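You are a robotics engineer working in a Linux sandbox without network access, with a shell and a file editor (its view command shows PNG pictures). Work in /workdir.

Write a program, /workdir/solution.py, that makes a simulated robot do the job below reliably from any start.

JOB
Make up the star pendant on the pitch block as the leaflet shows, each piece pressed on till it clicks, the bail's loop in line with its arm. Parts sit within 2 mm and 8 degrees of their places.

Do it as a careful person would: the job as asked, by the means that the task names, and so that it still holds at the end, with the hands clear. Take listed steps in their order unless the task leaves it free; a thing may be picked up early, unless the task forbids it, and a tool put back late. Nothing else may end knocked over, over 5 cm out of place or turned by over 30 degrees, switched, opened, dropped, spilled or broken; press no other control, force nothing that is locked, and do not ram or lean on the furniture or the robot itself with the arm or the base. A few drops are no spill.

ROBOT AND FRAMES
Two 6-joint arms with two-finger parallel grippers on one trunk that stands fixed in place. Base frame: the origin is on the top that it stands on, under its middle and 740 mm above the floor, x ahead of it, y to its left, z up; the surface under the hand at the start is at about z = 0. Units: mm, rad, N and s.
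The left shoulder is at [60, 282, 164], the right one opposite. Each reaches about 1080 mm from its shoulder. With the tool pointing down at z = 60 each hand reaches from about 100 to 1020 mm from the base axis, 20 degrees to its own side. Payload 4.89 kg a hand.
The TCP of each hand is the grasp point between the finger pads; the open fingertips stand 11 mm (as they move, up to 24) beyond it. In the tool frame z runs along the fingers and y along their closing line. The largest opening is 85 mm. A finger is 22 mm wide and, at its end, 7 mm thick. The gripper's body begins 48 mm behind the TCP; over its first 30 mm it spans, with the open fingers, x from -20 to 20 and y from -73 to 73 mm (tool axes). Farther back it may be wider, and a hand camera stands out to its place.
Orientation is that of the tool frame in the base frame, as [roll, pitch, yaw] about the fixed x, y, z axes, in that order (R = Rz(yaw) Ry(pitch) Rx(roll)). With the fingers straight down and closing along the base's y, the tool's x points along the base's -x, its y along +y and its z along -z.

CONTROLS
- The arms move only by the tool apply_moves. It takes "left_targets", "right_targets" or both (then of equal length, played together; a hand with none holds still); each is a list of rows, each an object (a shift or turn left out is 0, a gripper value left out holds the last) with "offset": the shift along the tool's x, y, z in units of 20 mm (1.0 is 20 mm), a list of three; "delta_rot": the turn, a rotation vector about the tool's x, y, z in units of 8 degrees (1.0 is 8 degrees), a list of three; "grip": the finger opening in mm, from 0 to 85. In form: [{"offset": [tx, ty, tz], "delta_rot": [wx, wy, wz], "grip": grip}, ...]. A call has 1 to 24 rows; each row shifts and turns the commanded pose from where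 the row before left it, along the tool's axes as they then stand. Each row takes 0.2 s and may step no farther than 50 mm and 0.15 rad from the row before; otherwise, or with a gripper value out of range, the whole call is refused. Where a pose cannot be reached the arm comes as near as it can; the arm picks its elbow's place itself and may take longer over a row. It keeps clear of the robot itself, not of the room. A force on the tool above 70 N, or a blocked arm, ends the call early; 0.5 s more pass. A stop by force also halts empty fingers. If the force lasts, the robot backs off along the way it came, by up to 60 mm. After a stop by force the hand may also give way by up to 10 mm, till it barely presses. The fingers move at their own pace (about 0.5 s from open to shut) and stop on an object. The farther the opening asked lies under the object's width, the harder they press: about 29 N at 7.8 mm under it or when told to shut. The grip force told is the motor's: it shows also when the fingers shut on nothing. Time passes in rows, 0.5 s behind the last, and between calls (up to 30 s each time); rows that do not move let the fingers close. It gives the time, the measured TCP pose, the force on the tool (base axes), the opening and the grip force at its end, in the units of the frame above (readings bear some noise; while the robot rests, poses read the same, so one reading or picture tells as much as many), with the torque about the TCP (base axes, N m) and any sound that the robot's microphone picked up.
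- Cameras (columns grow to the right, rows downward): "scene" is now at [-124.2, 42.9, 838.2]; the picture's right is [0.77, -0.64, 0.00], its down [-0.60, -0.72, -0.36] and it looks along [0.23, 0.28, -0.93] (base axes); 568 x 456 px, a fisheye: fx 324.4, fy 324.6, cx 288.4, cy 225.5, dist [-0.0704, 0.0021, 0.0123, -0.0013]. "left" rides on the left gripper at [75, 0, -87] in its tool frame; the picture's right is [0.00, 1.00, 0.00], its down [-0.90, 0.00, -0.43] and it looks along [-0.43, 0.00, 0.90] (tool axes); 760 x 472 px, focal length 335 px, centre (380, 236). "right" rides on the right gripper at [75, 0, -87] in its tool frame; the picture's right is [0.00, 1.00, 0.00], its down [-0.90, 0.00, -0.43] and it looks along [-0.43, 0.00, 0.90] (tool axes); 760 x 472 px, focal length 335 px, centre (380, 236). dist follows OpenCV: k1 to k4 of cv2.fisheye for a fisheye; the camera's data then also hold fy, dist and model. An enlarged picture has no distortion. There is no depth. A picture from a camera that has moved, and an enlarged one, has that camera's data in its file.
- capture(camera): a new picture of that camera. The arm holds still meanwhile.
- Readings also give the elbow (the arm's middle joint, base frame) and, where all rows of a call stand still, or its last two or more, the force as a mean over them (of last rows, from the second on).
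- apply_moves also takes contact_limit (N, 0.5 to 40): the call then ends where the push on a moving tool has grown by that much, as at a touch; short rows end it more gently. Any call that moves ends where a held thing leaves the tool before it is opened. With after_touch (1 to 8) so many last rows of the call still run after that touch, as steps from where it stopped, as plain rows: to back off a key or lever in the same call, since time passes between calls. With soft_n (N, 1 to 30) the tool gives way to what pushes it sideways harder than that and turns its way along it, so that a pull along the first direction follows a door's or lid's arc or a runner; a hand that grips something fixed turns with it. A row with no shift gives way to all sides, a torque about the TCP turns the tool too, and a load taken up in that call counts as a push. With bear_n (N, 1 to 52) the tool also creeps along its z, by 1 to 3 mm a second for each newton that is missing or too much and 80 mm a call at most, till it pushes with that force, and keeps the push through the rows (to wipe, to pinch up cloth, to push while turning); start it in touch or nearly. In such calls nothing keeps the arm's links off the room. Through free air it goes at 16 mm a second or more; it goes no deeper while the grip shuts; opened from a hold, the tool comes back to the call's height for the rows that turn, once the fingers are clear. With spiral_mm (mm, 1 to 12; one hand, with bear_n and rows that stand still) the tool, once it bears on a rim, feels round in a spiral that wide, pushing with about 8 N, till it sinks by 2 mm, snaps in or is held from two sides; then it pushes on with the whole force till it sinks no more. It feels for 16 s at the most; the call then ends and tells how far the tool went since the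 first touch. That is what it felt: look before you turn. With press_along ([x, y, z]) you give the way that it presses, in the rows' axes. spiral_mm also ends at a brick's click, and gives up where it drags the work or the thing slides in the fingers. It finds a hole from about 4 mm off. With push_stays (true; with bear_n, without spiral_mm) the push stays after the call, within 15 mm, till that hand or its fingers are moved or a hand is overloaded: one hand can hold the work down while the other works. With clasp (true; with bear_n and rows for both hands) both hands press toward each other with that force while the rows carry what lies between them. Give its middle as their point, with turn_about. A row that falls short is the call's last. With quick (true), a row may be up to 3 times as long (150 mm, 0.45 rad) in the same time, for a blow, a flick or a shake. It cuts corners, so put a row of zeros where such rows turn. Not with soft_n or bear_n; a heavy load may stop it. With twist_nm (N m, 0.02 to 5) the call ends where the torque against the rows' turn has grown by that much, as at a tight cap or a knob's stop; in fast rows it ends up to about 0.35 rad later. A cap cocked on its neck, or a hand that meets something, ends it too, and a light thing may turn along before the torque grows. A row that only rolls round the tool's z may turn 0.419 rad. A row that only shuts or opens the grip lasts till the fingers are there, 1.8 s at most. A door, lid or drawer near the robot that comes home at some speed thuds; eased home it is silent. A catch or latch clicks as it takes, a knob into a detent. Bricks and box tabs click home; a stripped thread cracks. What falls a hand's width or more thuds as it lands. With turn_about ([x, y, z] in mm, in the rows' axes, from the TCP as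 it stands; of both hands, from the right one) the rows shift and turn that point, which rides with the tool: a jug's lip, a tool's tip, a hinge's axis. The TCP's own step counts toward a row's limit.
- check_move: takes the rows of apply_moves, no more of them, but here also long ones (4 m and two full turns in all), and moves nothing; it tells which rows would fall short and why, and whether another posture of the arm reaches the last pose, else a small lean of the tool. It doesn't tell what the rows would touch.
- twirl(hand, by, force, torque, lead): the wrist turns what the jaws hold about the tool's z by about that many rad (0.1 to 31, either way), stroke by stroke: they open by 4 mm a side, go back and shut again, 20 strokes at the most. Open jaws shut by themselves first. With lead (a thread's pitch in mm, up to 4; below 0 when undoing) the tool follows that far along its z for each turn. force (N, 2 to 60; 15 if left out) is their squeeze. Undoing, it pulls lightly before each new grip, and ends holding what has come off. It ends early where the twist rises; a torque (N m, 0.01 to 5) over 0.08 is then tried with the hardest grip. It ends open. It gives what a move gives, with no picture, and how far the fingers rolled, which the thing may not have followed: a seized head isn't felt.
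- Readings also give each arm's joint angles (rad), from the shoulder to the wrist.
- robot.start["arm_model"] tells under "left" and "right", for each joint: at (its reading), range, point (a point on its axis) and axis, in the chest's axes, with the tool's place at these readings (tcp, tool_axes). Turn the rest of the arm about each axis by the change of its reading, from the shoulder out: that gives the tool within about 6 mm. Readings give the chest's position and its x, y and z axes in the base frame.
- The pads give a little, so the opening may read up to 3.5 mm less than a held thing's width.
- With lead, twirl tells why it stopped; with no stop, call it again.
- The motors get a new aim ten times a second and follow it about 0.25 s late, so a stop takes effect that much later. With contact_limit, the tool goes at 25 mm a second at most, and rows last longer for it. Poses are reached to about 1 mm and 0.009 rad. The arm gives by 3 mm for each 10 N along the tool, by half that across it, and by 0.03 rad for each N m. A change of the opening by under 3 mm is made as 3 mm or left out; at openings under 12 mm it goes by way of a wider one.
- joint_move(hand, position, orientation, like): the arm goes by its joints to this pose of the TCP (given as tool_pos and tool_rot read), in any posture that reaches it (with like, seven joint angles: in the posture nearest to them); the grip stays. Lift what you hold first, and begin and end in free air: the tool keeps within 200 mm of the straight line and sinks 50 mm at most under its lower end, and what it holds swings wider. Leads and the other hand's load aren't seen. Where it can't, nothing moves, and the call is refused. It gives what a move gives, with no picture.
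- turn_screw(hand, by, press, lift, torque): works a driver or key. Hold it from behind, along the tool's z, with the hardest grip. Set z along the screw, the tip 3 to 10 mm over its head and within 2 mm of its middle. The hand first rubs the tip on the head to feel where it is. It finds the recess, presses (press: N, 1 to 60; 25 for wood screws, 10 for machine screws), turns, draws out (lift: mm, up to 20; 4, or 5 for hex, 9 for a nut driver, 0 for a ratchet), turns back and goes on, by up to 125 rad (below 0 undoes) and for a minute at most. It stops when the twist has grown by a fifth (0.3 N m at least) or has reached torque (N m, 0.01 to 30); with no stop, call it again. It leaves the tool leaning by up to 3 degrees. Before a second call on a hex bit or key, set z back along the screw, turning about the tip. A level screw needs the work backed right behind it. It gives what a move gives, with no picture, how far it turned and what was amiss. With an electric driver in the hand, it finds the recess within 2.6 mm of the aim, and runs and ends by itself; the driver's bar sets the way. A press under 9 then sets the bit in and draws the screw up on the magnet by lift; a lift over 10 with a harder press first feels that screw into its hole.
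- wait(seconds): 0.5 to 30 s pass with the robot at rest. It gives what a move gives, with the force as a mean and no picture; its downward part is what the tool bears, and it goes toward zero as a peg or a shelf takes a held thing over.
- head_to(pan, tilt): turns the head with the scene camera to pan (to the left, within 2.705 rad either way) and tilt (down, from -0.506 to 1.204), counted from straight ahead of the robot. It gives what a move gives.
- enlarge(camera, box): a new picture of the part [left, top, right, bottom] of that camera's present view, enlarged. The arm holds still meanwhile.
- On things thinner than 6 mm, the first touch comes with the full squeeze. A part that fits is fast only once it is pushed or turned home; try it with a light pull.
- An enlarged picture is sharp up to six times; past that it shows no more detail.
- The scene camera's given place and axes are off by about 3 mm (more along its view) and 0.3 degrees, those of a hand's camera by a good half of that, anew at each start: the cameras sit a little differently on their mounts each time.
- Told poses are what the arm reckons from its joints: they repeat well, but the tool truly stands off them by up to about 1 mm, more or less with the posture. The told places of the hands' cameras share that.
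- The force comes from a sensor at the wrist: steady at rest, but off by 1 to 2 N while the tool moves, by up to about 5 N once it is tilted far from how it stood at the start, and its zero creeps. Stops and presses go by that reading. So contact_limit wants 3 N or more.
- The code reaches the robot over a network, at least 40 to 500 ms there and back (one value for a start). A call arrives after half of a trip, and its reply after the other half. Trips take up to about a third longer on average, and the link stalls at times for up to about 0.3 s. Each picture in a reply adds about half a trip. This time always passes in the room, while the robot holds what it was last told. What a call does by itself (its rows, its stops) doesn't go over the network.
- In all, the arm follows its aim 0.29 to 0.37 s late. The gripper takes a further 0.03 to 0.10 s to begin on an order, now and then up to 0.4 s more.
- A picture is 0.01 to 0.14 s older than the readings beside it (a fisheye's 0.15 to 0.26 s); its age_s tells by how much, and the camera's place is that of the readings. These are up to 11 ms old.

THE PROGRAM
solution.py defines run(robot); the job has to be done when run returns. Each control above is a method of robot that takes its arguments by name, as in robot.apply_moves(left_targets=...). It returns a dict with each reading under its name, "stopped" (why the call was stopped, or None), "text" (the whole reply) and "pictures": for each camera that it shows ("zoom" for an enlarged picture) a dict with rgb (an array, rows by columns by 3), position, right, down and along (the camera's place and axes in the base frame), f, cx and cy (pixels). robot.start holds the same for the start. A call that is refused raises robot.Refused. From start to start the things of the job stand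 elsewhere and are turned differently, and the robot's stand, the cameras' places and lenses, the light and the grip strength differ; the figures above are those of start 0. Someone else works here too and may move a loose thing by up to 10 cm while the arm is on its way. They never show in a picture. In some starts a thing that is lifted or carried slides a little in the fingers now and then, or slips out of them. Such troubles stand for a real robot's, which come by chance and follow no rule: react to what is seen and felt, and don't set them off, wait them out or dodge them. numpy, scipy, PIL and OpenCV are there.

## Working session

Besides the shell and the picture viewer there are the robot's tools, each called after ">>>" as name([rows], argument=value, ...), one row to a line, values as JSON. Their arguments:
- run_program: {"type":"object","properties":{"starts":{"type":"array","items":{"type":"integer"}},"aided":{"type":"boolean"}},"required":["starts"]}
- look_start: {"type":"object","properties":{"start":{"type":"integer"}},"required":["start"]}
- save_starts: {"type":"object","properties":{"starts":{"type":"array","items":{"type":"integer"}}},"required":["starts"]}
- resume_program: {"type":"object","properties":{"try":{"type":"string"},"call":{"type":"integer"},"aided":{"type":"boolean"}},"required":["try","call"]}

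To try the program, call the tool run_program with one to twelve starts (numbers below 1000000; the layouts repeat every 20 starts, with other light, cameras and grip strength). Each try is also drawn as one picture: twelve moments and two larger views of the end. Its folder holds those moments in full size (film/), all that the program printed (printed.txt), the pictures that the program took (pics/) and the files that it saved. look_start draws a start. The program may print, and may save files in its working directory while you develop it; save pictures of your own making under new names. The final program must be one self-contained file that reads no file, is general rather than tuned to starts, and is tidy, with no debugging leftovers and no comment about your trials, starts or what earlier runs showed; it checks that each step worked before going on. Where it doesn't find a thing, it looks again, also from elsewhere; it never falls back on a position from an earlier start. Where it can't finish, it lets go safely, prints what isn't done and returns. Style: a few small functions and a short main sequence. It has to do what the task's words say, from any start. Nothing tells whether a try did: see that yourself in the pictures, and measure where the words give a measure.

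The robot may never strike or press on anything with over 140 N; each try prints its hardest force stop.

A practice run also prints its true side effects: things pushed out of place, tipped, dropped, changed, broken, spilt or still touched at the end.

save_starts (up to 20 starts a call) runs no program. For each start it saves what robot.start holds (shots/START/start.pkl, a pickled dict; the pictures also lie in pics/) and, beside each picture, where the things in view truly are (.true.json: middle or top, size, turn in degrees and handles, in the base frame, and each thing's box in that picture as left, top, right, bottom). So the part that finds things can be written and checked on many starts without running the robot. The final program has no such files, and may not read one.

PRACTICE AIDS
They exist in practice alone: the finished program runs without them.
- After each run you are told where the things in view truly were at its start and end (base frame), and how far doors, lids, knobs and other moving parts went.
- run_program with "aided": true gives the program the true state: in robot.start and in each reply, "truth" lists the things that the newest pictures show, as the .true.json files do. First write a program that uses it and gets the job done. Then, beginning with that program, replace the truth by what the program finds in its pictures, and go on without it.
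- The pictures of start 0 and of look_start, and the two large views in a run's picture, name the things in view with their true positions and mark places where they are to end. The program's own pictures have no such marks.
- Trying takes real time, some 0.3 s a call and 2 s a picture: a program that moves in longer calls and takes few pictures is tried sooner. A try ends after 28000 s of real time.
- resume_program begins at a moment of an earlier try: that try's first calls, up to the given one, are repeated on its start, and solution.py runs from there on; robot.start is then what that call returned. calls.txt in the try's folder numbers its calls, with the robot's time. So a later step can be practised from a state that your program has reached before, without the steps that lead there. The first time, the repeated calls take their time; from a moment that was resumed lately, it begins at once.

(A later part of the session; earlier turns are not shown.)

```bash
cd /workdir/dev; cat src/g_grasps.py src/h_steps.py
```

```text
# Choosing a grasp

WIDTHS = {"amethyst": 20.6, "garnet": 12.0, "turquoise": 12.0, "moonstone": 9.85, "ball": 9.9, "bail": 8.2}
TIP_HEIGHTS = {"amethyst": [7.7], "ball": [1.6], "bail": [9.7]}
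LOOP_THICKNESS, STEEPEST_TILT = 4.0, 68.0
ASIDE_YAW = -65.0  # a hand that leans this way keeps its wrist from the wall behind the table


def all_round(bench):
    """Yaws in small steps, among them those along the tray's walls."""
    return bench.tray[3] + np.arange(0, 360, 7.5)


def setting_grasps(bench, piece):
    """Grasps, with their costs, in which a standing piece can go on the star; `at` is the piece's base."""
    bail = piece.kind == "bail"
    width = LOOP_THICKNESS if bail else WIDTHS[piece.kind]
    return [(Grasp(piece.base, yaw, 0, pad_point(x, -height, width), width), abs(x - 2) / 10 + height / 5)
            for yaw in ((piece.heading + 90, piece.heading - 90) if bail else all_round(bench))
            for x in (0, 2, 4, 6, 7, 8) for height in TIP_HEIGHTS.get(piece.kind, (2, 4.8))]


def righting_grasps(bench, piece):
    """Grasps in which tilting the hand turns a fallen piece toward upright."""
    width, yaws = WIDTHS[piece.kind], [piece.heading + 180]
    if piece.kind == "bail":
        level, x, depth, tilt = 3.5, 8.5, 3.0, -11
    elif piece.tip > 150:
        level, x, depth, tilt, yaws = 6.3, -3.3, 3.0, -22, all_round(bench)
    else:
        level, x, depth, tilt = 4.0, -9.7, min(width / 2 - 1.6, 5), 0
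    point = piece.base + level * lean(piece.heading, piece.tip)[:, 2]
    return [(Grasp(point, yaw, tilt, pad_point(x, depth, width), width), abs(wrap(yaw - piece.heading - 180)) / 200) for yaw in yaws]


def carrying_grasps(bench, piece):
    """Any grasps that are good enough to carry a piece to a roomier place; a leaning hand reaches nearer to its arm's foot."""
    points, options = cloud(piece), []
    body = piece.base + 4 * lean(piece.heading, piece.tip)[:, 2]
    floor, top = points[:, 2].min(), points[:, 2].max()
    heights = (1.6, 4.8, 7.6) if top - floor > 11.5 and piece.kind != "bail" else (1.6,)
    heights = heights if piece.tip or piece.kind == "amethyst" else heights[:2]
    for yaw in all_round(bench):
        seen = (points - body) @ attitude(yaw)
        for x, tilt in [(x, 0) for x in (-8, -6, -3, 0, 3, 6, 8)] + [(-7.5, 10), (-7.5, 20)]:
            across = seen[abs(seen[:, 0] + x) < 11, 1]
            point, width = body + attitude(yaw)[:, 1] * (across.max() + across.min()) / 2, np.ptp(across)
            for height in heights:
                at = pad_point(x, point[2] - floor - height - tilt / 60, width)
                options.append((Grasp(point, yaw, tilt, at, width), width / 5 + abs(x) / 20 + height / 5 + tilt / 5))
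    return options


def room(obstacles, grasp, spare=4):
    """The gap that a grasp leaves when the fingers are opened by `spare` more than the piece needs."""
    return gripper_gap(obstacles, tool_pose(*grasp[:4]), grasp.width, max(grasp.width + spare, 12))


def within_reach(bench, grasp):
    """Whether the hand can come to stand above a grasp and go down to it."""
    descent = [Aim(grasp.point + UP * height, *grasp[1:4]) for height in range(45, -1, -9)]
    route = bench.route(bench.right, descent[0])
    return route and bench.right.reaches(*route, *descent[1:])


def choose(bench, piece, options, daring):
    """The best of these grasps that has room and is within reach, if any; `daring` mixes chance into the choice."""
    hand, obstacles = bench.right, bench.obstacles(cloud(piece))
    obstacles = obstacles[apart(obstacles, piece.base) < np.where(obstacles[:, 2] < 45, 40, 200)]
    ranked, too_far = [], set()
    for grasp, cost in options:
        grasp = grasp._replace(yaw=hand.wound(grasp.yaw, grasp.point))
        swing, gap = abs(grasp.yaw - hand.bearing(grasp.point)), room(obstacles, grasp)
        if swing < 168 and gap > 0.8:
            ranked.append((cost - min(gap, 3) + swing / 500 + daring * np.random.rand(), grasp))
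    for _, grasp in sorted(ranked, key=lambda option: option[0]):
        if (key := (grasp.yaw // 30, grasp.tilt)) not in too_far and within_reach(bench, grasp):
            return grasp
        too_far.add(key)


def free_place(bench, hand, yaw, tilt):
    """A point of the bare table with room round it for the hand and for later grasps."""
    home = np.array([380, -310, 0] if hand is bench.right else [180, 0, 0])
    points = [home + [x, y, 0.0] for x in range(-40, 21, 20) for y in range(-80, 61, 20)]
    obstacles = bench.obstacles(home[None] + [0, 0, 999])

    def worth(point):
        gap = gripper_gap(obstacles, tool_pose(point, yaw, tilt, pad_point(-11, 0, 20)), 0, 35)
        return min(apart(obstacles, point).min(), gap + 30, 50) - apart(point, home) / 10 - 99 * bench.floor(point)[2]

    return max(points, key=worth)


# Handling the pieces

def tray_follows(bench):
    """Raise the hand a little and see whether the tray comes along."""
    hand = bench.right
    tray, before = fit_outline([hand.look_down(1)], FELT, bench.tray, darkness, reaches=(4.0, 1.5, 1.0))
    hand.rise(10)
    return fit_outline([hand.look_down(1)], FELT, tray, darkness, reaches=[1.0])[1] < 0.7 * before


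def pry(bench, grasp):
    """Lever the held piece off a pin of the tray, with the fingers' heel on the felt."""
    hand, side = bench.right, 1 if grasp.at[0] >= 0 else -1
    heel = pad_point(-11 * side, 0, grasp.width)
    hand.lower(grasp.point, grasp.at)
    hand.move([*hand.where(heel)[:2], FELT_Z - 1], tilt=28 * side, at=heel, step=0.6, contact_limit=25)
    hand.move(grasp.point + UP * 6, tilt=grasp.tilt, at=grasp.at, step=3)
    if hand.holds() and tray_follows(bench):
        hand.let_go()


def pick(bench, piece, grasp):
    """Take a piece and lift it; returns the grasp as it turned out."""
    hand, obstacles = bench.right, bench.obstacles(cloud(piece))
    spare = next((spare for spare in (10, 7) if room(obstacles, grasp, spare) > 2), 4)
    hand.grip(max(grasp.width + spare, 12))
    bench.travel(hand, Aim(grasp.point + UP * 45, grasp.yaw, grasp.tilt, grasp.at))
    hand.move(grasp.point + UP * 22, at=grasp.at)
    bench.disturb(middle(piece), 5)
    for _ in range(3):
        above = hand.lower(grasp.point - UP * 0.2, grasp.at)
        if not 0.2 < above < 2.2:
            break
    if above > 1.5:
        hand.rise(45)
        raise Setback(f"the fingers met something above the {piece.kind}")
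    hand.grip(0)
    at = hand.rot.T @ (grasp.point - hand.pos) * [1, 0, 1]
    if apart(bench.pins(), middle(piece)).min() < 7 and tray_follows(bench):
        pry(bench, grasp)
        raise Setback(f"the {piece.kind} stuck to a pin of the tray")
    hand.rise(45)
    if not hand.holds():
        raise Setback(f"the fingers did not get the {piece.kind}")
    return grasp._replace(at=at)


def set_down(bench, hand, at, height, yaw=ASIDE_YAW, tilt=0.0):
    """Put what the hand holds on a free place; `at` will be at most about `height` above the table."""
    point = free_place(bench, hand, yaw, tilt)
    bench.disturb(point)
    bench.travel(hand, Aim(point + UP * (height + 50), yaw, max(hand.tilt, 0), at))
    hand.move(point + UP * (height + 25), tilt=tilt, at=at)
    hand.move(point + UP * (height + 6), at=at, step=10)
    hand.lower(point - UP * 3, at, 0.6)
    hand.grip(hand.width + 12)
    hand.rise(40)
    hand.move(point + UP * 80, tilt=0, at=at)


def free_hands(bench):
    """Put down what a hand still holds after a setback, and get the left one out of the way."""
    for hand in (bench.left, bench.right):
        if hand.pos[2] < 70:
            hand.rise(30)
        if hand.holds():
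            set_down(bench, hand, pad_point(0, 0, hand.width), 10)
        if hand is bench.left:
            bench.park(hand)


def height_of(piece, grasp, tilt):
    """How high the grasp's point is when the piece touches the table with the hand at this tilt."""
    return -((cloud(piece) - grasp.point) @ attitude(grasp.yaw, grasp.tilt) @ attitude(0, tilt).T)[:, 2].min()


def stand_up(bench, piece, grasp):
    """Tilt the held piece toward upright and let it tip onto its base."""
    set_down(bench, bench.right, grasp.at, height_of(piece, grasp, STEEPEST_TILT), tilt=STEEPEST_TILT)


def carry_aside(bench, piece, grasp):
    """Lay the held piece on a free place, pointing the way that suits its next grasp."""
    yaw = wrap(grasp.yaw - 150 - piece.heading) if 0 < piece.tip < 150 else ASIDE_YAW
    set_down(bench, bench.right, grasp.at, height_of(piece, grasp, grasp.tilt), np.clip(yaw, -140, 140), grasp.tilt)


def nudge(bench, piece):
    """Move a piece that no grasp reaches toward more room, with the shut fingertips.

    They push it from behind if it stands out above what is round it, and else draw it along by its top."""
    hand, points = bench.right, cloud(piece)
    obstacles, top = bench.obstacles(points), points[points[:, 2].argmax()]
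    low = obstacles[(obstacles[:, 2] > points[:, 2].min() + 3) & (obstacles[:, 2] < 45)]

    def worth(heading):
        stops = {far: top + turn("z", heading)[:, 0] * far for far in (4, 12, 20)}
        return min(25, *(apart(low, stop).min() - far / 4 for far, stop in stops.items())) - apart(stops[4], bench.tray) / 10

    heading = max(all_round(bench), key=worth)
    way, level = turn("z", heading)[:, 0], low[apart(low, top) < 30, 2].max(initial=top[2] - 8) + 1
    if top[2] - level > 1.5:
        start, at = np.r_[top[:2], level] - way * (((top - points) @ way).max() + 9), pad_point(0, 0, 0)
        yaw = hand.bearing(top) + (heading - hand.bearing(top)) % 180 - 90
    else:
        start = top - UP * 2
        yaw, at = max(((yaw, pad_point(x, 0, 0)) for yaw in hand.bearing(top) + np.arange(-150, 151, 15) for x in (-6, 0, 6)),
                      key=lambda pose: min(gripper_gap(obstacles, tool_pose(top, pose[0], 0, pose[1]), 0, 0), 2)
                      + (attitude(pose[0]) @ pose[1]) @ way / 6)
    hand.grip(0)
    bench.travel(hand, Aim(start + UP * 40, yaw, 0, at))
    hand.move(start + UP * 8, at=at, step=12, contact_limit=4)
    hand.lower(start, at, 0.4)
    hand.move(hand.pos + way * 22, step=2, contact_limit=10)
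    hand.rise(45)


def roll_upright(bench, ball):
    """Roll a tipped ball onto its flat under a shut fingertip; returns whether there was room for that."""
    hand, obstacles, at = bench.right, bench.obstacles(cloud(ball)), pad_point(0, 0, 0, 3.5)
    top, way = middle(ball) + UP * 2 * BALL_RADIUS, turn("z", ball.heading)[:, 0] * BALL_RADIUS * -np.radians(ball.tip - 8)
    tops = top + way * np.linspace(0, 1, 5)[:, None]
    if apart(obstacles[obstacles[:, 2] > top[2] - 9.5, None], tops[1:]).min() < 6:
        return False
    for yaw in sorted(hand.wound(ball.heading + np.array([0, 180]), top), key=lambda yaw: abs(yaw - hand.bearing(top))):
        if min(gripper_gap(obstacles, tool_pose(2 * point - top - way / 2, yaw, 0, at), 0, 0) for point in tops) > 1.5:
            hand.grip(0)
            bench.travel(hand, Aim(top - way / 2 + UP * 25, yaw, 0, at))
            bench.disturb(tops[-1])
            hand.lower(top - way / 2 + UP * 4, at, 4)
            if abs(hand.lower(top - way / 2 - UP * 3, at, 0.5) - 3) < 2.5:
                hand.play([{}] * 2 + [{"offset": list(hand.rot.T @ way / 180)}] * 18 + [{}], bear_n=4)
            hand.rise(40)
            return True
    return False


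def hand_over(bench, grasp):
    """Turn the bail upright in the air and take its loop in the left hand; returns where its base is in that hand."""
    left, right = bench.left, bench.right
    base, at = np.array([250.0, -170, 140]), pad_point(2, -10.5, LOOP_THICKNESS)
    socket = grasp.at - [3.5, 0, 0]
    bench.travel(right, Aim(base, -60, 0, socket))
    bench.travel(right, Aim(base, -60, 90, socket))
    left.grip(16)
    bench.travel(left, Aim(right.where(socket) + UP * 120, 30, 0, at))
    left.move(right.where(socket) + UP * 20, at=at, step=20)
    if left.lower(right.where(socket), at) < 2 and right.holds():
        left.grip(0)
    if not left.holds() or left.width > 7:
        left.grip(16)
        left.rise(60)
        raise Setback("the left hand did not get the bail's loop")
    right.grip(20)
    left.rise(40)
    right.move(right.pos - 70 * right.rot[:, 2])
    bench.park(right)
    return at


def hover(bench, hand, place, at):
    """Come to stand above a place of the star and measure the star from there; returns the place and the yaw for it."""
    for _ in range(5):
        outward = np.degrees(np.arctan2(place[1], place[0])) + bench.star[3] if any(place) else 0
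        point = bench.seat(*place)
        bench.travel(hand, Aim(point + UP * 26, hand.wound(outward, point), 0, at))
        star, share = fit_outline([hand.look_down(1.6)], STAR, bench.star)
        if share < 0.36:
            search_block(bench, hand)
            bench.star = np.r_[bench.block[:2], STAR_Z, bench.block[3]]
            continue
        swing = star[3] - bench.star[3]
        bench.star, bench.block = star, np.r_[star[:2], PITCH_Z, star[3]]
        if apart(bench.seat(*place), point) < 3:
            return bench.seat(*place), hand.yaw + swing
    raise Setback("the star could not be measured")


def press_top(bench, hand, kind, place):
    """Press on a piece that stands in its place with a shut fingertip."""
    at = pad_point(0 if kind == "amethyst" else 6, -SHAPES[kind][:, 2].max(), 0, 3.5)
    hand.grip(0)
    point, yaw = hover(bench, hand, place, at)
    hand.move(point + UP * 10, yaw, at=at, step=8)
    idle = hand.force
    if 0 < hand.lower(point - UP * 3, at, 0.7) < 6.5:
        hand.press((10, 20, 30, 38, 45, 45), idle)
    hand.rise(30)


def press_on(bench, hand, kind, place, at):
    """Put the held piece in its place and press till it clicks; `at` is its base."""
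    point, yaw = hover(bench, hand, place, at)
    if not hand.holds():
        raise Setback(f"the {kind} slipped out of the fingers")
    hand.clicked = False
    bench.disturb(point)
    hand.lower(point + UP * 9, at, 4, yaw)
    idle, landing = hand.force, hand.lower(point, at, 0.7)
    if landing < 8:
        hand.press((8,), idle)
        if hand.where(at)[2] - point[2] > 2.5:
            hand.play([{}] * 4, bear_n=10, spiral_mm=3)
    if hand.where(at)[2] - point[2] < 2.5 and apart(hand.where(at), point) < 3:
        hand.press((8, 16, 24, 32, 32), idle)
    elif not hand.clicked:
        raise Setback(f"the {kind} did not go into its place")
    hand.grip(max(hand.width + 6, 12))
    hand.rise(30)
    if not hand.clicked:
        press_top(bench, hand, kind, place)
    if not hand.clicked:
        raise Setback(f"the {kind} did not click")
    bench.handled_at = None


def make_room(bench, piece, daring):
    """Carry a piece to a free place or, where no grasp reaches it, draw it out."""
    if grasp := choose(bench, piece, carrying_grasps(bench, piece), daring):
        carry_aside(bench, piece, pick(bench, piece, grasp))
    else:
        nudge(bench, piece)


def advance(bench, kind, place, daring):
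    """Do the next thing that a piece of this kind needs; returns whether it now sits in its place."""
    piece = find(bench, kind)
    if kind == "ball" and piece.tip:
        if not roll_upright(bench, piece):
            make_room(bench, piece, daring)
    elif not (grasp := choose(bench, piece, (righting_grasps if piece.tip else setting_grasps)(bench, piece), daring)):
        make_room(bench, piece, daring)
    elif not piece.tip:
        press_on(bench, bench.right, kind, place, pick(bench, piece, grasp).at)
        return True
    elif kind == "bail":
        press_on(bench, bench.left, kind, place, hand_over(bench, pick(bench, piece, grasp)))
        return True
    else:
        stand_up(bench, piece, pick(bench, piece, grasp))
    return False


def fit_in(bench, kind, *place):
    setbacks = 0
    for _ in range(14):
        try:
            free_hands(bench)
            if advance(bench, kind, place, min(setbacks, 2)):
                return bench.fitted.append((kind, *place))
        except Setback as setback:
            print("Trying again:", setback)
            setbacks += 1
    raise Failure(f"the {kind} could not be fitted")
```

```bash
cd /workdir/dev; cat src/c_outline.py src/d_shapes.py
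```

```text
# Flat things: the recess, the star, the tray's felt and the leaflet's foot

def star_outline(inset, starts, ends):
    """Points and outward normals along the sides of the four arms."""
    points, normals = [], []
    for angle, waist, start, end in zip((0, 90, 180, 270), (46, 46, 61.5, 46), starts, ends):
        along = np.arange(start, end, 1.0)
        half = 4.65 + 11.8 * (np.maximum(waist - along, 0) / (waist - 16.45)) ** 2.2
        for side in (1, -1):
            normal = unit(np.column_stack([side + 0 * half, -np.gradient(half), 0 * half]))
            point = np.column_stack([side * half, along, 0 * half]) - inset * normal
            points.append(point @ turn("z", angle).T)
            normals.append(normal @ turn("z", angle).T)
    return np.vstack(points), np.vstack(normals)


def rectangle(half_x, half_y):
    """Points and outward normals round a rectangle."""
    points, normals = [], []
    for angle, (reach, half) in zip((0, 90, 180, 270), [(half_x, half_y), (half_y, half_x)] * 2):
        along = np.arange(-half, half, 1.5)
        points.append(np.column_stack([reach + 0 * along, along, 0 * along]) @ turn("z", angle).T)
        normals.append(np.tile(turn("z", angle)[:, 0], (len(along), 1)))
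    return np.vstack(points), np.vstack(normals)


RECESS = star_outline(0.0, [17.5] * 4, (70, 60, 72, 60))
RECESS_ENDS = star_outline(0.0, (66, 52, 67, 52), (73, 62, 74, 62))
STAR = star_outline(0.45, [17.5] * 4, (59, 45, 61, 45))
PITCH = tuple(map(np.vstack, zip(RECESS, rectangle(63, 74))))
FELT = rectangle(85.7, 65.7)
LEAFLET_FOOT = tuple(part[:280] for part in rectangle(0, 210))


def brightness(rgb):
    return np.sqrt(rgb[..., 1] + rgb[..., 2])


def darkness(rgb):
    return -np.sqrt(rgb[..., 0])


def edge_field(image):
    """Each pixel's edge direction as a doubled angle, and its squared strength."""
    down, right = np.nan_to_num(np.gradient(image.reshape(*image.shape[:2], -1), axis=(0, 1)))
    return np.dstack([(right ** 2 - down ** 2).sum(-1), (2 * right * down).sum(-1)]), (right ** 2 + down ** 2).sum(-1)


def search_outline(view, outline, z, yaws, faint=0.06, around=(0, 0), least=0, most=np.inf):
    """The pose, so far from a point, in which an outline best meets the edges in a picture, and how well it does."""
    grid, rgb = view.plan(z, 450, 1.8)
    field, strength = edge_field(cv2.GaussianBlur(np.log(rgb + 20), (0, 0), 0.8))
    field = (field / (strength + faint ** 2)[..., None]).astype(np.float32)
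    half = int(np.linalg.norm(outline[0], axis=1).max() / 1.8) + 1
    centres, best = grid[half:-half, half:-half], (None, -1)
    allowed = np.uint8((least <= apart(centres, around)) & (apart(centres, around) < most))
    for yaw in yaws:
        points, normals = (part @ turn("z", yaw).T for part in outline)
        columns, rows = np.rint(points[:, :2].T / 1.8 + half).astype(int)
        angle = 2 * np.arctan2(normals[:, 1], normals[:, 0])
        pattern = np.zeros((2 * half + 1, 2 * half + 1, 2), np.float32)
        np.add.at(pattern, (rows, columns), np.column_stack([np.cos(angle), np.sin(angle)]) / len(angle))
        _, score, _, (column, row) = cv2.minMaxLoc(cv2.matchTemplate(field, pattern, cv2.TM_CCORR), allowed)
        if score > best[1]:
            best = np.r_[centres[row, column], yaw], score
    return best


def outline_in(view, outline, pose, depth):
    """The outline as the view sees it: the far walls of a recess show their foot."""
    points, normals = placed(pose, outline[0]), outline[1] @ axes_of(pose).T
    points[((view.origin - points) * normals).sum(1) < 0, 2] -= depth
    return points, normals


def edges_in(view, image, points, normals, reach):
    """For each point, the pixel of the steepest fall along its normal, and whether there is one."""
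    steps = np.arange(-reach - 0.3, reach + 0.31, 0.04)
    tracks = points[:, None] + normals[:, None] * steps[:, None]
    fall = -ndimage.gaussian_filter1d(view.sample(image, tracks), 3, axis=1, order=1, mode="nearest")
    per_pixel = np.nan_to_num(fall.max(1)) / 0.04 * np.linalg.norm(points - view.origin, axis=1) / view.f
    pixels = view.project(tracks[np.arange(len(points)), fall.argmax(1)])
    return pixels, per_pixel > max(0.6, 0.25 * np.percentile(per_pixel, 80))


def fit_outline(views, outline, pose, channel=brightness, depth=0.0, hand=None, reaches=(4.0, 1.5, 0.6), loose=False):
    """Fit an outline's place and yaw, and either the mount of a hand's camera or, if it is loose, its height and lean.

    Returns the pose and the share of the outline that was found in its place."""
    images = [channel(view.rgb) for view in views]
    guess = np.r_[pose[:4], hand.mount if hand else [0, 0] if loose else []]
    prior = np.array([0.01, 0.01, 0.01, 0.01, 0.05, 0.05, 0.05, 0.5, 0.5, 0.5])[:len(guess)]

    def pose_of(x):
        return x if loose else np.r_[x[:2], pose[2], x[3], pose[4:]]

    def misses(x):
        found = []
        for view, (pixels, seen) in zip(views, edges):
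            if hand:
                view.correct(x[4:])
            points, normals = outline_in(view, outline, pose_of(x), depth)
            found.append(((view.lift(pixels, points[:, 2]) - points) * normals).sum(1)[seen])
        return np.concatenate(found)

    x = guess
    for reach in reaches:
        edges = [edges_in(view, image, *outline_in(view, outline, pose_of(x), depth), reach) for view, image in zip(views, images)]
        x = optimize.least_squares(lambda x: np.r_[misses(x), prior * (x - guess)], x, loss="cauchy", f_scale=reach / 4).x
    share = (abs(misses(x)) < 0.6 * reaches[-1]).sum() / len(views) / len(outline[0])
    if hand:
        hand.mount = x[4:]
    return pose_of(x), share


def fit_either_way(views, outline, pose, **options):
    """Fit an outline that looks much the same when turned half round."""
    return max((fit_outline(views, outline, pose[:4] + [0, 0, 0, flip], **options) for flip in (0, 180)), key=lambda fit: fit[1])


# The small pieces

def lathe(profile, metal):
    """Surface points of a turned part: rows of place, normal and whether it is polished metal."""
    rows = []
    for a, b in zip(np.array(profile, float)[:-1], np.array(profile, float)[1:]):
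        outward, upward = unit(b - a)[::-1] * [1, -1]
        for r, z in np.linspace(a, b, int(np.linalg.norm(b - a) / 0.12) + 1, endpoint=False):
            angles = np.linspace(0, 2 * np.pi, int(r * 50) + 1, endpoint=False)
            x, y = np.cos(angles), np.sin(angles)
            rows.append(np.column_stack([r * x, r * y, z + 0 * x, outward * x, outward * y, upward + 0 * x, metal + 0 * x]))
    return np.vstack(rows).astype(np.float32)


def arc(radius, height, z, start=0, end=90, middle=0):
    angles = np.radians(np.linspace(start, end, 25))
    return list(zip(middle + radius * np.cos(angles), z + height * np.sin(angles)))


def cup(radius, height, top=0):
    return lathe(BORE + [(radius - 0.5, 0), (radius, 0.5), (radius, height - 0.4), (radius - 0.4, height), (top, height)], 1)


BALL_RADIUS, BALL_CENTRE = 4.95, 3.75
BORE = [(0, 4), (1.15, 4), (1.15, 1), (2.15, 0)]
LOOP = lathe(arc(1.35, 1.35, 0, -180, 180, 4.7), 1)[:, [2, 1, 0, 5, 4, 3, 6]] + np.float32([0, 0, 12.6, 0, 0, 0, 0])
SETTING = np.vstack([cup(6, 7.5, 5.2), lathe(arc(5.2, 4.7, 7.5), 0)])
SHAPES = {
    "amethyst": lathe([(0, 0), (9.5, 0), (10.3, 0.8)] + arc(10.3, 6.15, 10.2), 0),
    "garnet": SETTING,
    "turquoise": SETTING,
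    "moonstone": np.vstack([cup(4.92, 7.85, 4.3), lathe(arc(4.3, 4.25, 7.85), 0)]),
    "ball": lathe(BORE + arc(BALL_RADIUS, BALL_RADIUS, BALL_CENTRE, -49.2), 1),
    "bail": np.vstack([cup(4.12, 7.7), LOOP]),
}
RESTS = {"amethyst": (0, 90, 169, 180), "ball": (0,), "bail": (0, 101)}
SILVER = ("moonstone", "ball", "bail")


def colour_of(kind):
    return "silver" if kind in SILVER else kind


def cloud(piece):
    """A thinned set of the piece's surface points."""
    return SHAPES[piece.kind][::61, :3] @ lean(piece.heading, piece.tip).T + piece.base


def tints(rgb):
    """How much each pixel shows each stone's colour, from 0 to 1; the picture's usual brightness is 1."""
    red, green, blue = cv2.GaussianBlur(rgb, (0, 0), 1.0).transpose(2, 0, 1)
    excess = {"garnet": red - 2.2 * np.maximum(green, blue), "turquoise": np.minimum(green, blue) - 1.5 * red,
              "amethyst": np.minimum(red, blue) - 1.4 * green}
    return {colour: np.clip(20 * more / (red + green + blue + 0.3), 0, 1) for colour, more in excess.items()}


def spots_in(view):
    """Places that may be pieces: small patches of a stone's colour, and small bright ones."""
    grid, rgb = view.plan(9.0, 240, 0.5)
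    inside = ndimage.minimum_filter(np.isfinite(rgb[..., 0]), 9)
    rgb = np.nan_to_num(rgb) / np.median(rgb[inside], 0).mean()
    maps = {colour: cv2.morphologyEx(image, cv2.MORPH_TOPHAT, np.ones((51, 51))) for colour, image in tints(rgb).items()}
    white, lines = (rgb * np.float32([1, 1, 1.1])).min(-1), 0
    for angle in range(0, 180, 15):
        end = np.rint(25 * turn("z", angle)[:2, 0]).astype(int)
        line = cv2.line(np.zeros((51, 51), np.uint8), tuple(25 - end), tuple(25 + end), 1)
        lines = np.maximum(lines, cv2.morphologyEx(white, cv2.MORPH_OPEN, line))
    maps["silver"] = np.clip(white - lines - 0.1, 0, 0.6)
    spots = []
    for colour, image in maps.items():
        image = cv2.GaussianBlur(image * inside, (0, 0), 10 if colour == "amethyst" else 6)
        peaks = (image == ndimage.maximum_filter(image, 17)) & (image > (0.03 if colour == "silver" else 0.1))
        spots += [Spot(colour, point, strength) for point, strength in zip(grid[peaks], image[peaks])]
    return spots


def sharp_edges(image, blur, faint):
    """Directions of the sharp edges, as doubled angles; faint ones count nearly as much as strong ones."""
    field, strength = edge_field(cv2.GaussianBlur(image, (0, 0), blur) - cv2.GaussianBlur(image, (0, 0), 2.5 * blur))
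    return field / (ndimage.maximum_filter(strength, 7) + faint ** 2)[..., None]


def features(view, colour):
    """A close-up's edges and its patches of this colour, at half size."""
    image = np.log(view.rgb + 15)
    patches = image[..., 2] if colour == "silver" else tints(view.rgb / np.median(view.rgb))[colour] + image[..., 0] / 50
    return [cv2.resize(part, (380, 236), interpolation=cv2.INTER_AREA) for part in (sharp_edges(image, 1.1, 0.008), patches)]


def sketch(view, piece):
    """The features that a piece would show, and the corner of that part of the halved picture.

    Polished metal is pale where it mirrors the room above the table."""
    shape, axes, eye = SHAPES[piece.kind], lean(piece.heading, piece.tip), unit(view.origin - piece.base)
    shape = shape[shape[:, 3:6] @ (axes.T @ eye) > -0.1]
    shape = shape[np.argsort(shape[:, :3] @ (axes.T @ eye))]
    normals, metal = shape[:, 3:6] @ axes.T, shape[:, 6]
    pale = (2 * (normals @ eye) * normals[:, 2] - eye[2] > -0.25) * (piece.kind in SILVER)
    pixels = np.rint((view.project(shape[:, :3] @ axes.T + piece.base) - 0.5) / 2).astype(int)
    corner = pixels.min(0) - 10
    shade, patches = np.zeros((2, *(pixels.max(0) - corner + 11)[::-1]), np.float32)
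    columns, rows = (pixels - corner).T
    shade[rows, columns], patches[rows, columns] = 2 - metal + 0.7 * normals @ eye, np.maximum(1 - metal, pale)
    return sharp_edges(shade, 0.7, 0.06), patches, corner


def match(views, seen, guesses, side, up, step):
    """The guess that best meets the features seen when shifted within `side` and `up`: its score and the piece."""
    across, upward = np.arange(-side, side + 1e-6, step), np.arange(-up, up + 1e-6, step)
    shifts = np.stack(np.meshgrid(across, across, upward), -1).reshape(len(across), -1, 3)
    moves = [(view.project(guesses[0].base + shifts) - view.project(guesses[0].base)) / 2 for view in views]
    best = -np.inf, None
    for guess in guesses:
        total = 0
        for view, (seen_edges, seen_patches), move in zip(views, seen, moves):
            edges, patches, corner = sketch(view, guess)
            scores = cv2.matchTemplate(seen_edges, edges, cv2.TM_CCORR) - 0.12 * np.linalg.norm(edges, axis=-1).sum()
            scores += 60 * cv2.matchTemplate(seen_patches, patches, cv2.TM_CCOEFF_NORMED)
            total += cv2.remap(scores, (move + corner).astype(np.float32), None, cv2.INTER_CUBIC, borderValue=-99) / len(views)
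        if total.max() > best[0]:
            best = total.max(), guess._replace(base=guess.base + shifts.reshape(-1, 3)[total.argmax()])
    return best


def resting(kind, heading, tip, point):
    """A piece that lies on the floor at this point."""
    points = SHAPES[kind][:, :3] @ lean(heading, tip).T
    return Piece(kind, point - [*(points.min(0) + points.max(0))[:2] / 2, points[:, 2].min()], heading, tip)


def middle(piece):
    """The point of the floor under the middle of a piece."""
    return piece.base - resting(piece.kind, piece.heading, piece.tip, np.zeros(3)).base


def fit_piece(views, seen, kind, point):
    """How a piece of this kind would lie near this point of the floor: its score and the piece."""
    guesses = [resting(kind, heading, tip, point) for tip in RESTS.get(kind, (0, 90))
               for heading in (range(0, 360, 15) if 0 < tip < 180 else range(0, 180, 15) if kind == "bail" else [0])]
    _, rough = match(views, seen, guesses, 8, 1.25, 0.25)
    swings = np.arange(-9, 10, 1.5) if 0 < rough.tip < 180 or kind == "bail" else [0]
    return match(views, seen, [resting(kind, rough.heading + swing, rough.tip, middle(rough)) for swing in swings], 0.8, 0.6, 0.05)


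def flat_edges(view, centre, axes):
    """For each of these axes of a ball, how plainly a view shows the rims of its flat and of its bore."""
    image = np.log(view.rgb + 15).mean(-1)
    slopes = np.dstack(np.gradient(cv2.GaussianBlur(image, (0, 0), 1) - cv2.GaussianBlur(image, (0, 0), 2))[::-1])
    slopes /= ndimage.maximum_filter(np.linalg.norm(slopes, axis=-1), 5)[..., None] + 0.015
    eye, total = unit(view.origin - centre), 0
    near = unit(eye - axes * (axes @ eye)[:, None])
    for radius, side in [(radius, side) for radius in (3.31, 2.13) for side in (0, 2.1, -2.1)]:
        swing = side + np.linspace(-0.9, 0.9, 30)[:, None, None]
        pixels = view.project(centre - BALL_CENTRE * axes + radius * (np.cos(swing) * near + np.sin(swing) * np.cross(axes, near)))
        normals = unit(np.gradient(pixels, axis=0))[..., ::-1] * [1, -1]
        falls = [(cv2.remap(slopes, np.float32(pixels + normals * off), None, cv2.INTER_LINEAR) * normals).sum(-1).mean(0)
                 for off in np.linspace(-4, 4, 13)]
        in_sight = axes @ eye < (0.3 if radius > 3 and not side else -0.3)
        total += np.where(in_sight, np.abs(falls).max(0) - 0.285, 0)
    return total


def ball_attitude(views, ball):
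    """A ball shows its flat only when it has tipped over."""
    leans = [(heading, tip) for tip in range(69, 180, 8) for heading in np.arange(0, 360, 4 / np.sin(np.radians(tip)))]
    axes = np.array([lean(*pair)[:, 2] for pair in leans])
    scores = np.mean([flat_edges(view, ball.base + UP * BALL_CENTRE, axes) for view in views], 0)
    return Piece("ball", ball.base, *leans[scores.argmax()]) if scores.max() > 0.08 else ball


def identify(views, colour, point):
    """The piece that the close-ups show near this point of the floor, if any."""
    seen = [features(view, colour) for view in views]
    score, piece = max((fit_piece(views, seen, kind, point) for kind in (SILVER if colour == "silver" else [colour])), key=lambda fit: fit[0])
    if score > 22:
        centre = np.r_[middle(piece)[:2], point[2]]
        piece = ball_attitude(views, piece) if piece.kind == "ball" else piece
        return resting(piece.kind, piece.heading, piece.tip, centre)
```

```bash
cd /workdir/dev; cat src/e_bench.py src/f_looking.py src/i_star.py src/j_main.py
```

```text
# The bench: what stands where, and how the hands get about on it

PARKS = {"left": np.array([540.0, 300, 500]), "right": np.array([330.0, -300, 300])}


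def gripper_gap(obstacles, pose, width, opening):
    """How far a hand with its TCP in this pose stays from the obstacles while it shuts from `opening` to `width`."""
    tip, half = pad_point(0, 0, opening)[2], opening / 2
    boxes = np.array([[-11, 11, width / 2, half + 7.5, tip - 6.3, tip], [-11.5, 11.5, width / 2, half + 14, -27, tip - 6.3],
                      [-20, 20, -99, max(62, half + 35), -80, -20], [-50, 50, -99, 50, -300, -80],
                      [40, 100, -99, 45, -115, -70]])
    inside = (obstacles - pose[0]) @ pose[1]
    inside[:, 1] = abs(inside[:, 1])
    return np.maximum(boxes[:, ::2] - inside[:, None], inside[:, None] - boxes[:, 1::2]).max(-1).min(initial=99)


def rim(pose, half_x, half_y, z):
    return placed([*pose[:2], z, pose[3]], rectangle(half_x, half_y)[0])


def ring(centre, radius, height):
    return centre + UP * height + radius * turn("z", np.arange(0, 360, 10))[:, :, 0]


def local(pose, point):
    """A point of the base frame in the frame of a thing with this pose."""
    return (point - pose[:3]) @ turn("z", pose[3])


class Bench:
    """Where things stand, as last seen."""

    def __init__(self, robot):
        self.left, self.right = Hand(robot, "left"), Hand(robot, "right")
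        self.block = self.star = self.tray = self.leaflet = None
        self.spots, self.examined, self.fitted, self.handled_at = [], [], [], None

    def floor(self, point):
        """The point of the block, the tray's felt or the table below this one."""
        for pose, half in ((self.block, (68, 79)), (self.tray, (93, 73))):
            if (abs(local(pose, point))[:2] < half).all():
                return np.r_[point[:2], pose[2]]
        return np.r_[point[:2], 0.0]

    def seat(self, x, y):
        """Where the base of a piece comes to sit at this place of the star."""
        return placed(self.star, [x, y, 0])

    def leaflet_faces(self):
        along, up = (part.ravel() for part in np.meshgrid(np.arange(-216, 217, 12), np.arange(0, 266, 12)))
        return placed(self.leaflet, np.vstack([np.column_stack([96 + side * 96 * (1 - up / 265), along, up]) for side in (-1, 1)]))

    def known(self, point):
        """What close-ups have shown near this point: a list of pieces, with None for nothing."""
        return [piece for there, piece in self.examined
                if (apart(cloud(piece), point).min() < 2.5 if piece else apart(there, point) < 4)]

    def disturb(self, point, within=25):
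        """Note that a piece is handled here: what was known round it no longer holds, and it is the first place to look."""
        self.handled_at = point
        self.examined = [(there, piece) for there, piece in self.examined if apart(middle(piece) if piece else there, point) > within]

    def pins(self):
        return placed(self.tray, [(x, y, 4) for x in (-63, -21, 21, 63) for y in (-42, 0, 42)])

    def obstacles(self, own):
        """Points of all that stands round the points `own`, without the piece that is there."""
        parts = [self.leaflet_faces(), self.pins(), rim(self.block, 67, 78, 24), ring(self.seat(0, 0), 12.5, 6)]
        parts += [rim(self.tray, 89 + more, 69 + more, 13) for more in (0, 3, 6)]
        parts += [ring(self.seat(x, y), 1, 4) for _, x, y in LEAFLET_STEPS[1:]]
        parts += [cloud(Piece(kind, self.seat(x, y), self.star[3], 0)) for kind, x, y in self.fitted]
        for spot in self.spots:
            if apart(own, spot.point).min() > 2.5:
                known = self.known(spot.point)
                if known and known[-1]:
                    parts.append(cloud(known[-1]))
                elif not known and spot.strength > 0.1:
                    size = (11, 17) if spot.colour == "amethyst" else (6.5, 12)
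                    parts += [ring(self.floor(spot.point), size[0] * share, size[1]) for share in (0.5, 1)]
        points = np.vstack(parts)
        return points[apart(points, own[0]) < 330]

    def route(self, hand, aim):
        """Aims that lead a hand through the air to this one, within its reach and clear of the leaflet, if any do."""
        here, faces = Aim(hand.where(aim.at), hand.yaw, hand.tilt, aim.at), self.leaflet_faces()
        top, back = max(here.point[2], aim.point[2]), turn("z", self.leaflet[3]) @ [-100, 0, 20]
        over = [end._replace(point=np.r_[end.point[:2], top]) for end in (here, aim)]
        nearer = [end._replace(point=end.point + back) for end in (here, aim)]
        upright = [here._replace(point=here.point + UP * 30, tilt=0), Aim(np.r_[270, hand.foot[1] / 4, 150], aim.yaw)]
        needed = min(4, gripper_gap(faces, (hand.pos, hand.rot), 0, hand.width) - 1)
        for via in ([], over, nearer, upright):
            if all(gripper_gap(faces, pose, 0, hand.width) > needed for pose in hand.path([*via, aim])) and hand.reaches(*via, aim):
                return [*via, aim]

    def travel(self, hand, *choices):
        """Go to the first of these aims that can be reached."""
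        for aim in choices:
            if route := self.route(hand, aim):
                if stopped := hand.follow(route) or apart(hand.where(aim.at), aim.point) > 3 and hand.follow([aim]):
                    raise Setback(stopped)
                return
        raise Setback(f"the {hand.side} hand has no way to its next place")

    def view(self, hand, point, distance, aside, zoom, yaw=0.0, tilt=0.0):
        """A picture of a point from this side, or else from the nearest side that is open."""
        at = sight_point(distance, aside)
        self.travel(hand, *(Aim(point, yaw + swing, tilt, at) for swing in (0, 30, -30, 60, -60, 100, -100)))
        return hand.look(point, zoom)

    def park(self, hand):
        if np.linalg.norm(hand.pos - PARKS[hand.side]) > 10:
            hand.rise(max(120 - hand.pos[2], 0))
            self.travel(hand, Aim(PARKS[hand.side]))


# Looking for things

def survey(bench):
    """Find the block, the star, the tray and the leaflet from high above."""
    hand = bench.right
    for each in (bench.left, hand):
        each.move([*each.pos[:2], 390])
    bench.left.move(PARKS["left"], 0)
    for stand in ([275, 100, 360], [300, 0, 420], [300, 180, 420]):
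        hand.move(stand, 0)
        view = hand.look_down(1)
        bench.block, block = search_outline(view, PITCH, PITCH_Z, range(-180, 180, 3))
        bench.star, star = search_outline(view, STAR, STAR_ON_TRAY_Z, range(-180, 180, 3), around=bench.block, least=10)
        bench.tray, tray = search_outline(view, FELT, FELT_Z, range(-180, 0, 2))
        bench.leaflet, leaflet = search_outline(view, LEAFLET_FOOT, 0, range(-40, 41), 0.2)
        if min(block, star, tray) > 0.55 and leaflet > 0.3:
            return
    raise Failure("the block, the star, the tray and the leaflet were not all found")


def search_block(bench, hand):
    """Look from high above for the block, which is no longer where it was."""
    finds = []
    for shift in (0, -70, 70):
        view = bench.view(hand, bench.block[:3] + [shift, 0, 0], 400, 12, 1, 0, 12)
        finds.append(search_outline(view, PITCH, PITCH_Z, bench.block[3] + np.arange(-60, 61, 2), around=bench.block, most=135))
        if finds[-1][1] > 0.7:
            break
    pose, score = max(finds, key=lambda find: find[1])
    if score < 0.45:
        raise Setback("the block was not found again")
    bench.block = pose


def calibrate(bench, hand):
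    """Measure how the camera sits on the hand from views of the empty recess all round."""
    for _ in range(4):
        point = bench.block[:3]
        view = bench.view(hand, point, 230, 15, 1.8, 0, 15)
        block, share = fit_either_way([view], RECESS, bench.block, depth=1.5, reaches=(4.0, 1.5, 1.5))
        if share > 0.5:
            stands = [(175, 22, -150), (170, 5, -75), (175, 22, 0), (230, 10, 0), (175, 22, 75), (170, 5, 150)]
            views = [bench.view(hand, point, distance, aside, distance / 130, hand.bearing(point) + swing)
                     for distance, aside, swing in stands]
            hand.mount = np.zeros(6)
            bench.block, share = fit_outline(views, RECESS, block, depth=1.5, hand=hand)
            if min(fit_outline([view], RECESS, bench.block, depth=1.5, reaches=[0.6])[1] for view in views) > 0.3:
                return
        search_block(bench, hand)
    raise Failure("the recess could not be measured")


def measure_tray(bench, view):
    tray, share = fit_outline([view], FELT, bench.tray, darkness, reaches=(9, 4, 1.5))
    if share < 0.7:
        rough, _ = search_outline(bench.right.look_down(1), FELT, FELT_Z, bench.tray[3] + np.arange(-60, 61, 2))
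        tray, share = fit_outline([view], FELT, rough, darkness, reaches=(9, 4, 1.5))
    if share > 0.4:
        bench.tray = tray


def scan(bench, centre, yaw=0, tilt=14):
    """Note the spots in a view of this point, except those of the leaflet and of what is fitted."""
    try:
        view = bench.view(bench.right, centre, 400, 14, 2.15, yaw, tilt)
    except Setback:
        return []
    if apart(view.origin, bench.tray) < 20:
        measure_tray(bench, view)
    spots = [spot._replace(point=view.lift(view.project(spot.point), bench.floor(spot.point)[2] + 6)) for spot in spots_in(view)]
    fitted = [bench.seat(x, y) for _, x, y in bench.fitted]
    stones = [spot.point for spot in spots if spot.colour != "silver" and spot.strength > 0.3]
    bench.spots = []
    for spot in sorted(spots, key=lambda spot: -spot.strength):
        behind, along, _ = local(bench.leaflet, spot.point)
        taken = fitted + stones * (spot.colour == "silver")
        if (behind < -1 or abs(along) > 225) and all(apart(spot.point, other) > 8 for other in taken):
            bench.spots.append(spot)
    return bench.spots


def likely_spots(bench, colour):
    """Spots of this colour in view after view: first where a piece was last handled, then clear ones, then any.

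    The views come from several sides, since a polished face that mirrors a lamp shows no colour."""
    if (centre := bench.handled_at) is not None:
        bench.handled_at = None
        yield from [spot for spot in scan(bench, centre * [1, 1, 0]) if spot.colour == colour and apart(spot.point, centre) < 25][:2]
        yield Spot(colour, centre, 1)
    for fussy, *stand in ((True, 0, 14), (True, -60, -6), (False, 0, 14), (False, 130, -6), (False, -60, -6)):
        for shift in ((0, 0, 0), (60, -200, 0), (0, 200, 0), (-110, -30, 0), (110, -60, 0), (-110, 170, 0)):
            spots = scan(bench, bench.tray[:3] + shift, *stand)
            spots = [spot for spot in spots if spot.colour == colour and apart(spot.point, bench.tray) < 370]
            if fussy:
                spots = [spot for spot in spots if spot.strength > 0.1 and abs(local(bench.block, spot.point))[:2].max() > 58]
            yield from spots[:14]
        bench.examined = []


def viewpoints(bench, point, at, count):
    """Aims, well apart, at which the camera can come close and see the point unhidden."""
    hand, obstacles, worth = bench.right, bench.obstacles(point[None]), {}
    for yaw in hand.bearing(point) + np.arange(-150, 151, 15):
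        ray = attitude(yaw) @ unit(CAMERA_AT - at)
        along = (obstacles - point) @ ray
        hidden = np.linalg.norm(obstacles - point - along[:, None] * ray, axis=1)[along > 0].min(initial=8)
        if gripper_gap(obstacles, tool_pose(point, yaw, 0, at), 0, 30) > 6:
            worth[yaw] = hidden - abs(yaw - hand.yaw) / 200
    chosen = []
    for yaw in sorted(worth, key=worth.get, reverse=True):
        if len(chosen) < count and all(abs(wrap(yaw - other)) >= 100 for other in chosen) and bench.route(hand, Aim(point, yaw, 0, at)):
            chosen.append(yaw)
            yield Aim(point, yaw, 0, at)


def examine(bench, spot):
    """Take close-ups of a spot, one from straight above, and tell what lies there."""
    floor, views = bench.floor(spot.point), []
    point = floor + UP * 6
    for distance, aside, count in ((160, 0, 1), (180, 27, 2)):
        for aim in viewpoints(bench, point, sight_point(distance, aside), count):
            bench.travel(bench.right, aim)
            views.append(bench.right.look(point, 6))
    piece = identify(views, spot.colour, floor) if views else None
    if piece and any(apart(middle(piece), bench.seat(x, y)) < 6 for _, x, y in bench.fitted):
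        piece = None
    bench.examined.append((point, piece))
    return piece


def find(bench, kind):
    """A loose piece of this kind, measured just now."""
    bench.right.grip(30)
    for spot in likely_spots(bench, colour_of(kind)):
        known = bench.known(spot.point)
        if not known or known[-1] and known[-1].kind == kind:
            piece = examine(bench, spot)
            if piece and piece.kind == kind:
                return piece
    raise Failure(f"no loose {kind} was found")


# The star

def search_star(bench):
    """Look from high above for a star that was moved or has slipped; the empty recess has the same shape."""
    centre = (bench.star[:3] + bench.block[:3]) / 2
    for shift, least in ((0, 10), (-100, 10), (80, 10), (0, 0)):
        view = bench.view(bench.right, centre + [shift, 0, 0], 400, 10, 1, 0, 10)
        bench.star, score = search_outline(view, STAR, STAR_ON_TRAY_Z, range(-180, 180, 3), around=bench.block, least=least)
        if score > 0.6:
            return


def measure_star(bench):
    """Measure the star, however it lies; returns whether that is on the recess's floor."""
    hand, point = bench.right, bench.star[:3]
    views = [bench.view(hand, point, 200, 10, 1.7, 0, 10), bench.view(hand, point, 180, 20, 1.5, 120)]
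    star, share = fit_either_way(views, STAR, bench.star, reaches=(6.0, 4.0, 3.0, 1.5, 0.6), loose=True)
    if share < (0.68 if apart(star, bench.block) < 3 else 0.45):
        raise Setback("the star is not where it was")
    bench.star = star
    block, share = fit_outline(views, RECESS_ENDS, bench.block, depth=1.5, reaches=(2.5, 1.2, 0.6))
    return share > 0.45 and apart(star, block) < 0.8 and abs(wrap(star[3] - block[3])) < 0.9 and star[2] < STAR_Z + 0.6


def lift_star(bench):
    """Take the star by its bezel; returns where its origin is in the hand and its yaw from the hand's."""
    hand, point, normal, at = bench.right, bench.star[:3], axes_of(bench.star)[:, 2], pad_point(0, -1.3, 25)
    heading, tip = np.degrees([np.arctan2(normal[1], normal[0]), np.arccos(normal[2])])
    level = [((bench.star[3] + 45) % 90 + more, 0) for more in (90, 0, -90)]
    leaning = [(hand.wound(heading, point), tip), (hand.wound(heading + 180, point), -tip)]
    over_block, swing = bench.block[:3] + UP * 35, bench.block[3] - bench.star[3]
    hand.grip(32)
    bench.travel(hand, *(Aim(point + normal * 25, yaw, tilt, at) for yaw, tilt in leaning * int(tip > 4) + level
                         if bench.route(hand, Aim(over_block, hand.wound(yaw + swing, over_block), 0, at))))
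    if hand.lower(point, at) < 4.5:
        hand.grip(15)
    if not hand.holds() or abs(hand.width - 24) > 3.5:
        hand.grip(36)
        hand.rise(40)
        raise Setback("the fingers did not get the star's bezel")
    star, _ = fit_outline([hand.look(point, 1.5)], STAR, bench.star, reaches=(2.5, 1.2, 0.6))
    at = hand.rot.T @ (star[:3] - hand.pos)
    hand.rise(50)
    return at, star[3] - hand.yaw


def lay_star(bench, at, twist):
    """Measure the recess from above it and lay the held star in."""
    hand = bench.right
    for _ in range(4):
        point = bench.block[:3]
        bench.travel(hand, Aim(point + UP * 35, hand.wound(bench.block[3] - twist, point), 0, at))
        block, share = fit_outline([hand.look_down(1.5)], RECESS, bench.block, depth=1.5)
        if share < 0.28:
            search_block(bench, hand)
            continue
        bench.block = block
        if apart(block, point) < 3:
            break
    bench.star = np.r_[bench.block[:2], STAR_Z, bench.block[3]]
    bench.travel(hand, Aim(bench.star[:3] + UP * 20, hand.wound(bench.block[3] - twist, point), 0, at))
    hand.lower(bench.star[:3] + UP * 6, at, 5)
    hand.lower(bench.star[:3] - UP * 2, at, 0.7)
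    hand.play([{}] * 4, bear_n=15, spiral_mm=2)
    hand.grip(33)
    hand.rise(40)


def seat_star(bench):
    """See to it that the star lies in the recess."""
    lost = False
    for _ in range(8):
        try:
            if lost:
                bench.right.let_go()
                search_block(bench, bench.right)
                search_star(bench)
            lost = False
            if measure_star(bench):
                bench.star = np.r_[bench.star[:2], STAR_Z, bench.star[3]]
                return
            lay_star(bench, *lift_star(bench))
        except Setback as setback:
            print("Trying again:", setback)
            lost = True
    raise Failure("the star could not be seated in the recess")


def run(robot):
    bench = Bench(robot)
    try:
        survey(bench)
        bench.park(bench.right)
        calibrate(bench, bench.left)
        bench.park(bench.left)
        calibrate(bench, bench.right)
        seat_star(bench)
        for step in LEAFLET_STEPS:
            fit_in(bench, *step)
        bench.park(bench.left)
        seat_star(bench)
        bench.park(bench.right)
        print("The pendant is made up.")
    except (Failure, Setback, robot.Refused) as trouble:
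        print("Stopped:", trouble)
        print("Not fitted:", ", ".join(kind for kind, *_ in LEAFLET_STEPS[len(bench.fitted):]) or "nothing")
        for hand in (bench.left, bench.right):
            hand.let_go()
```

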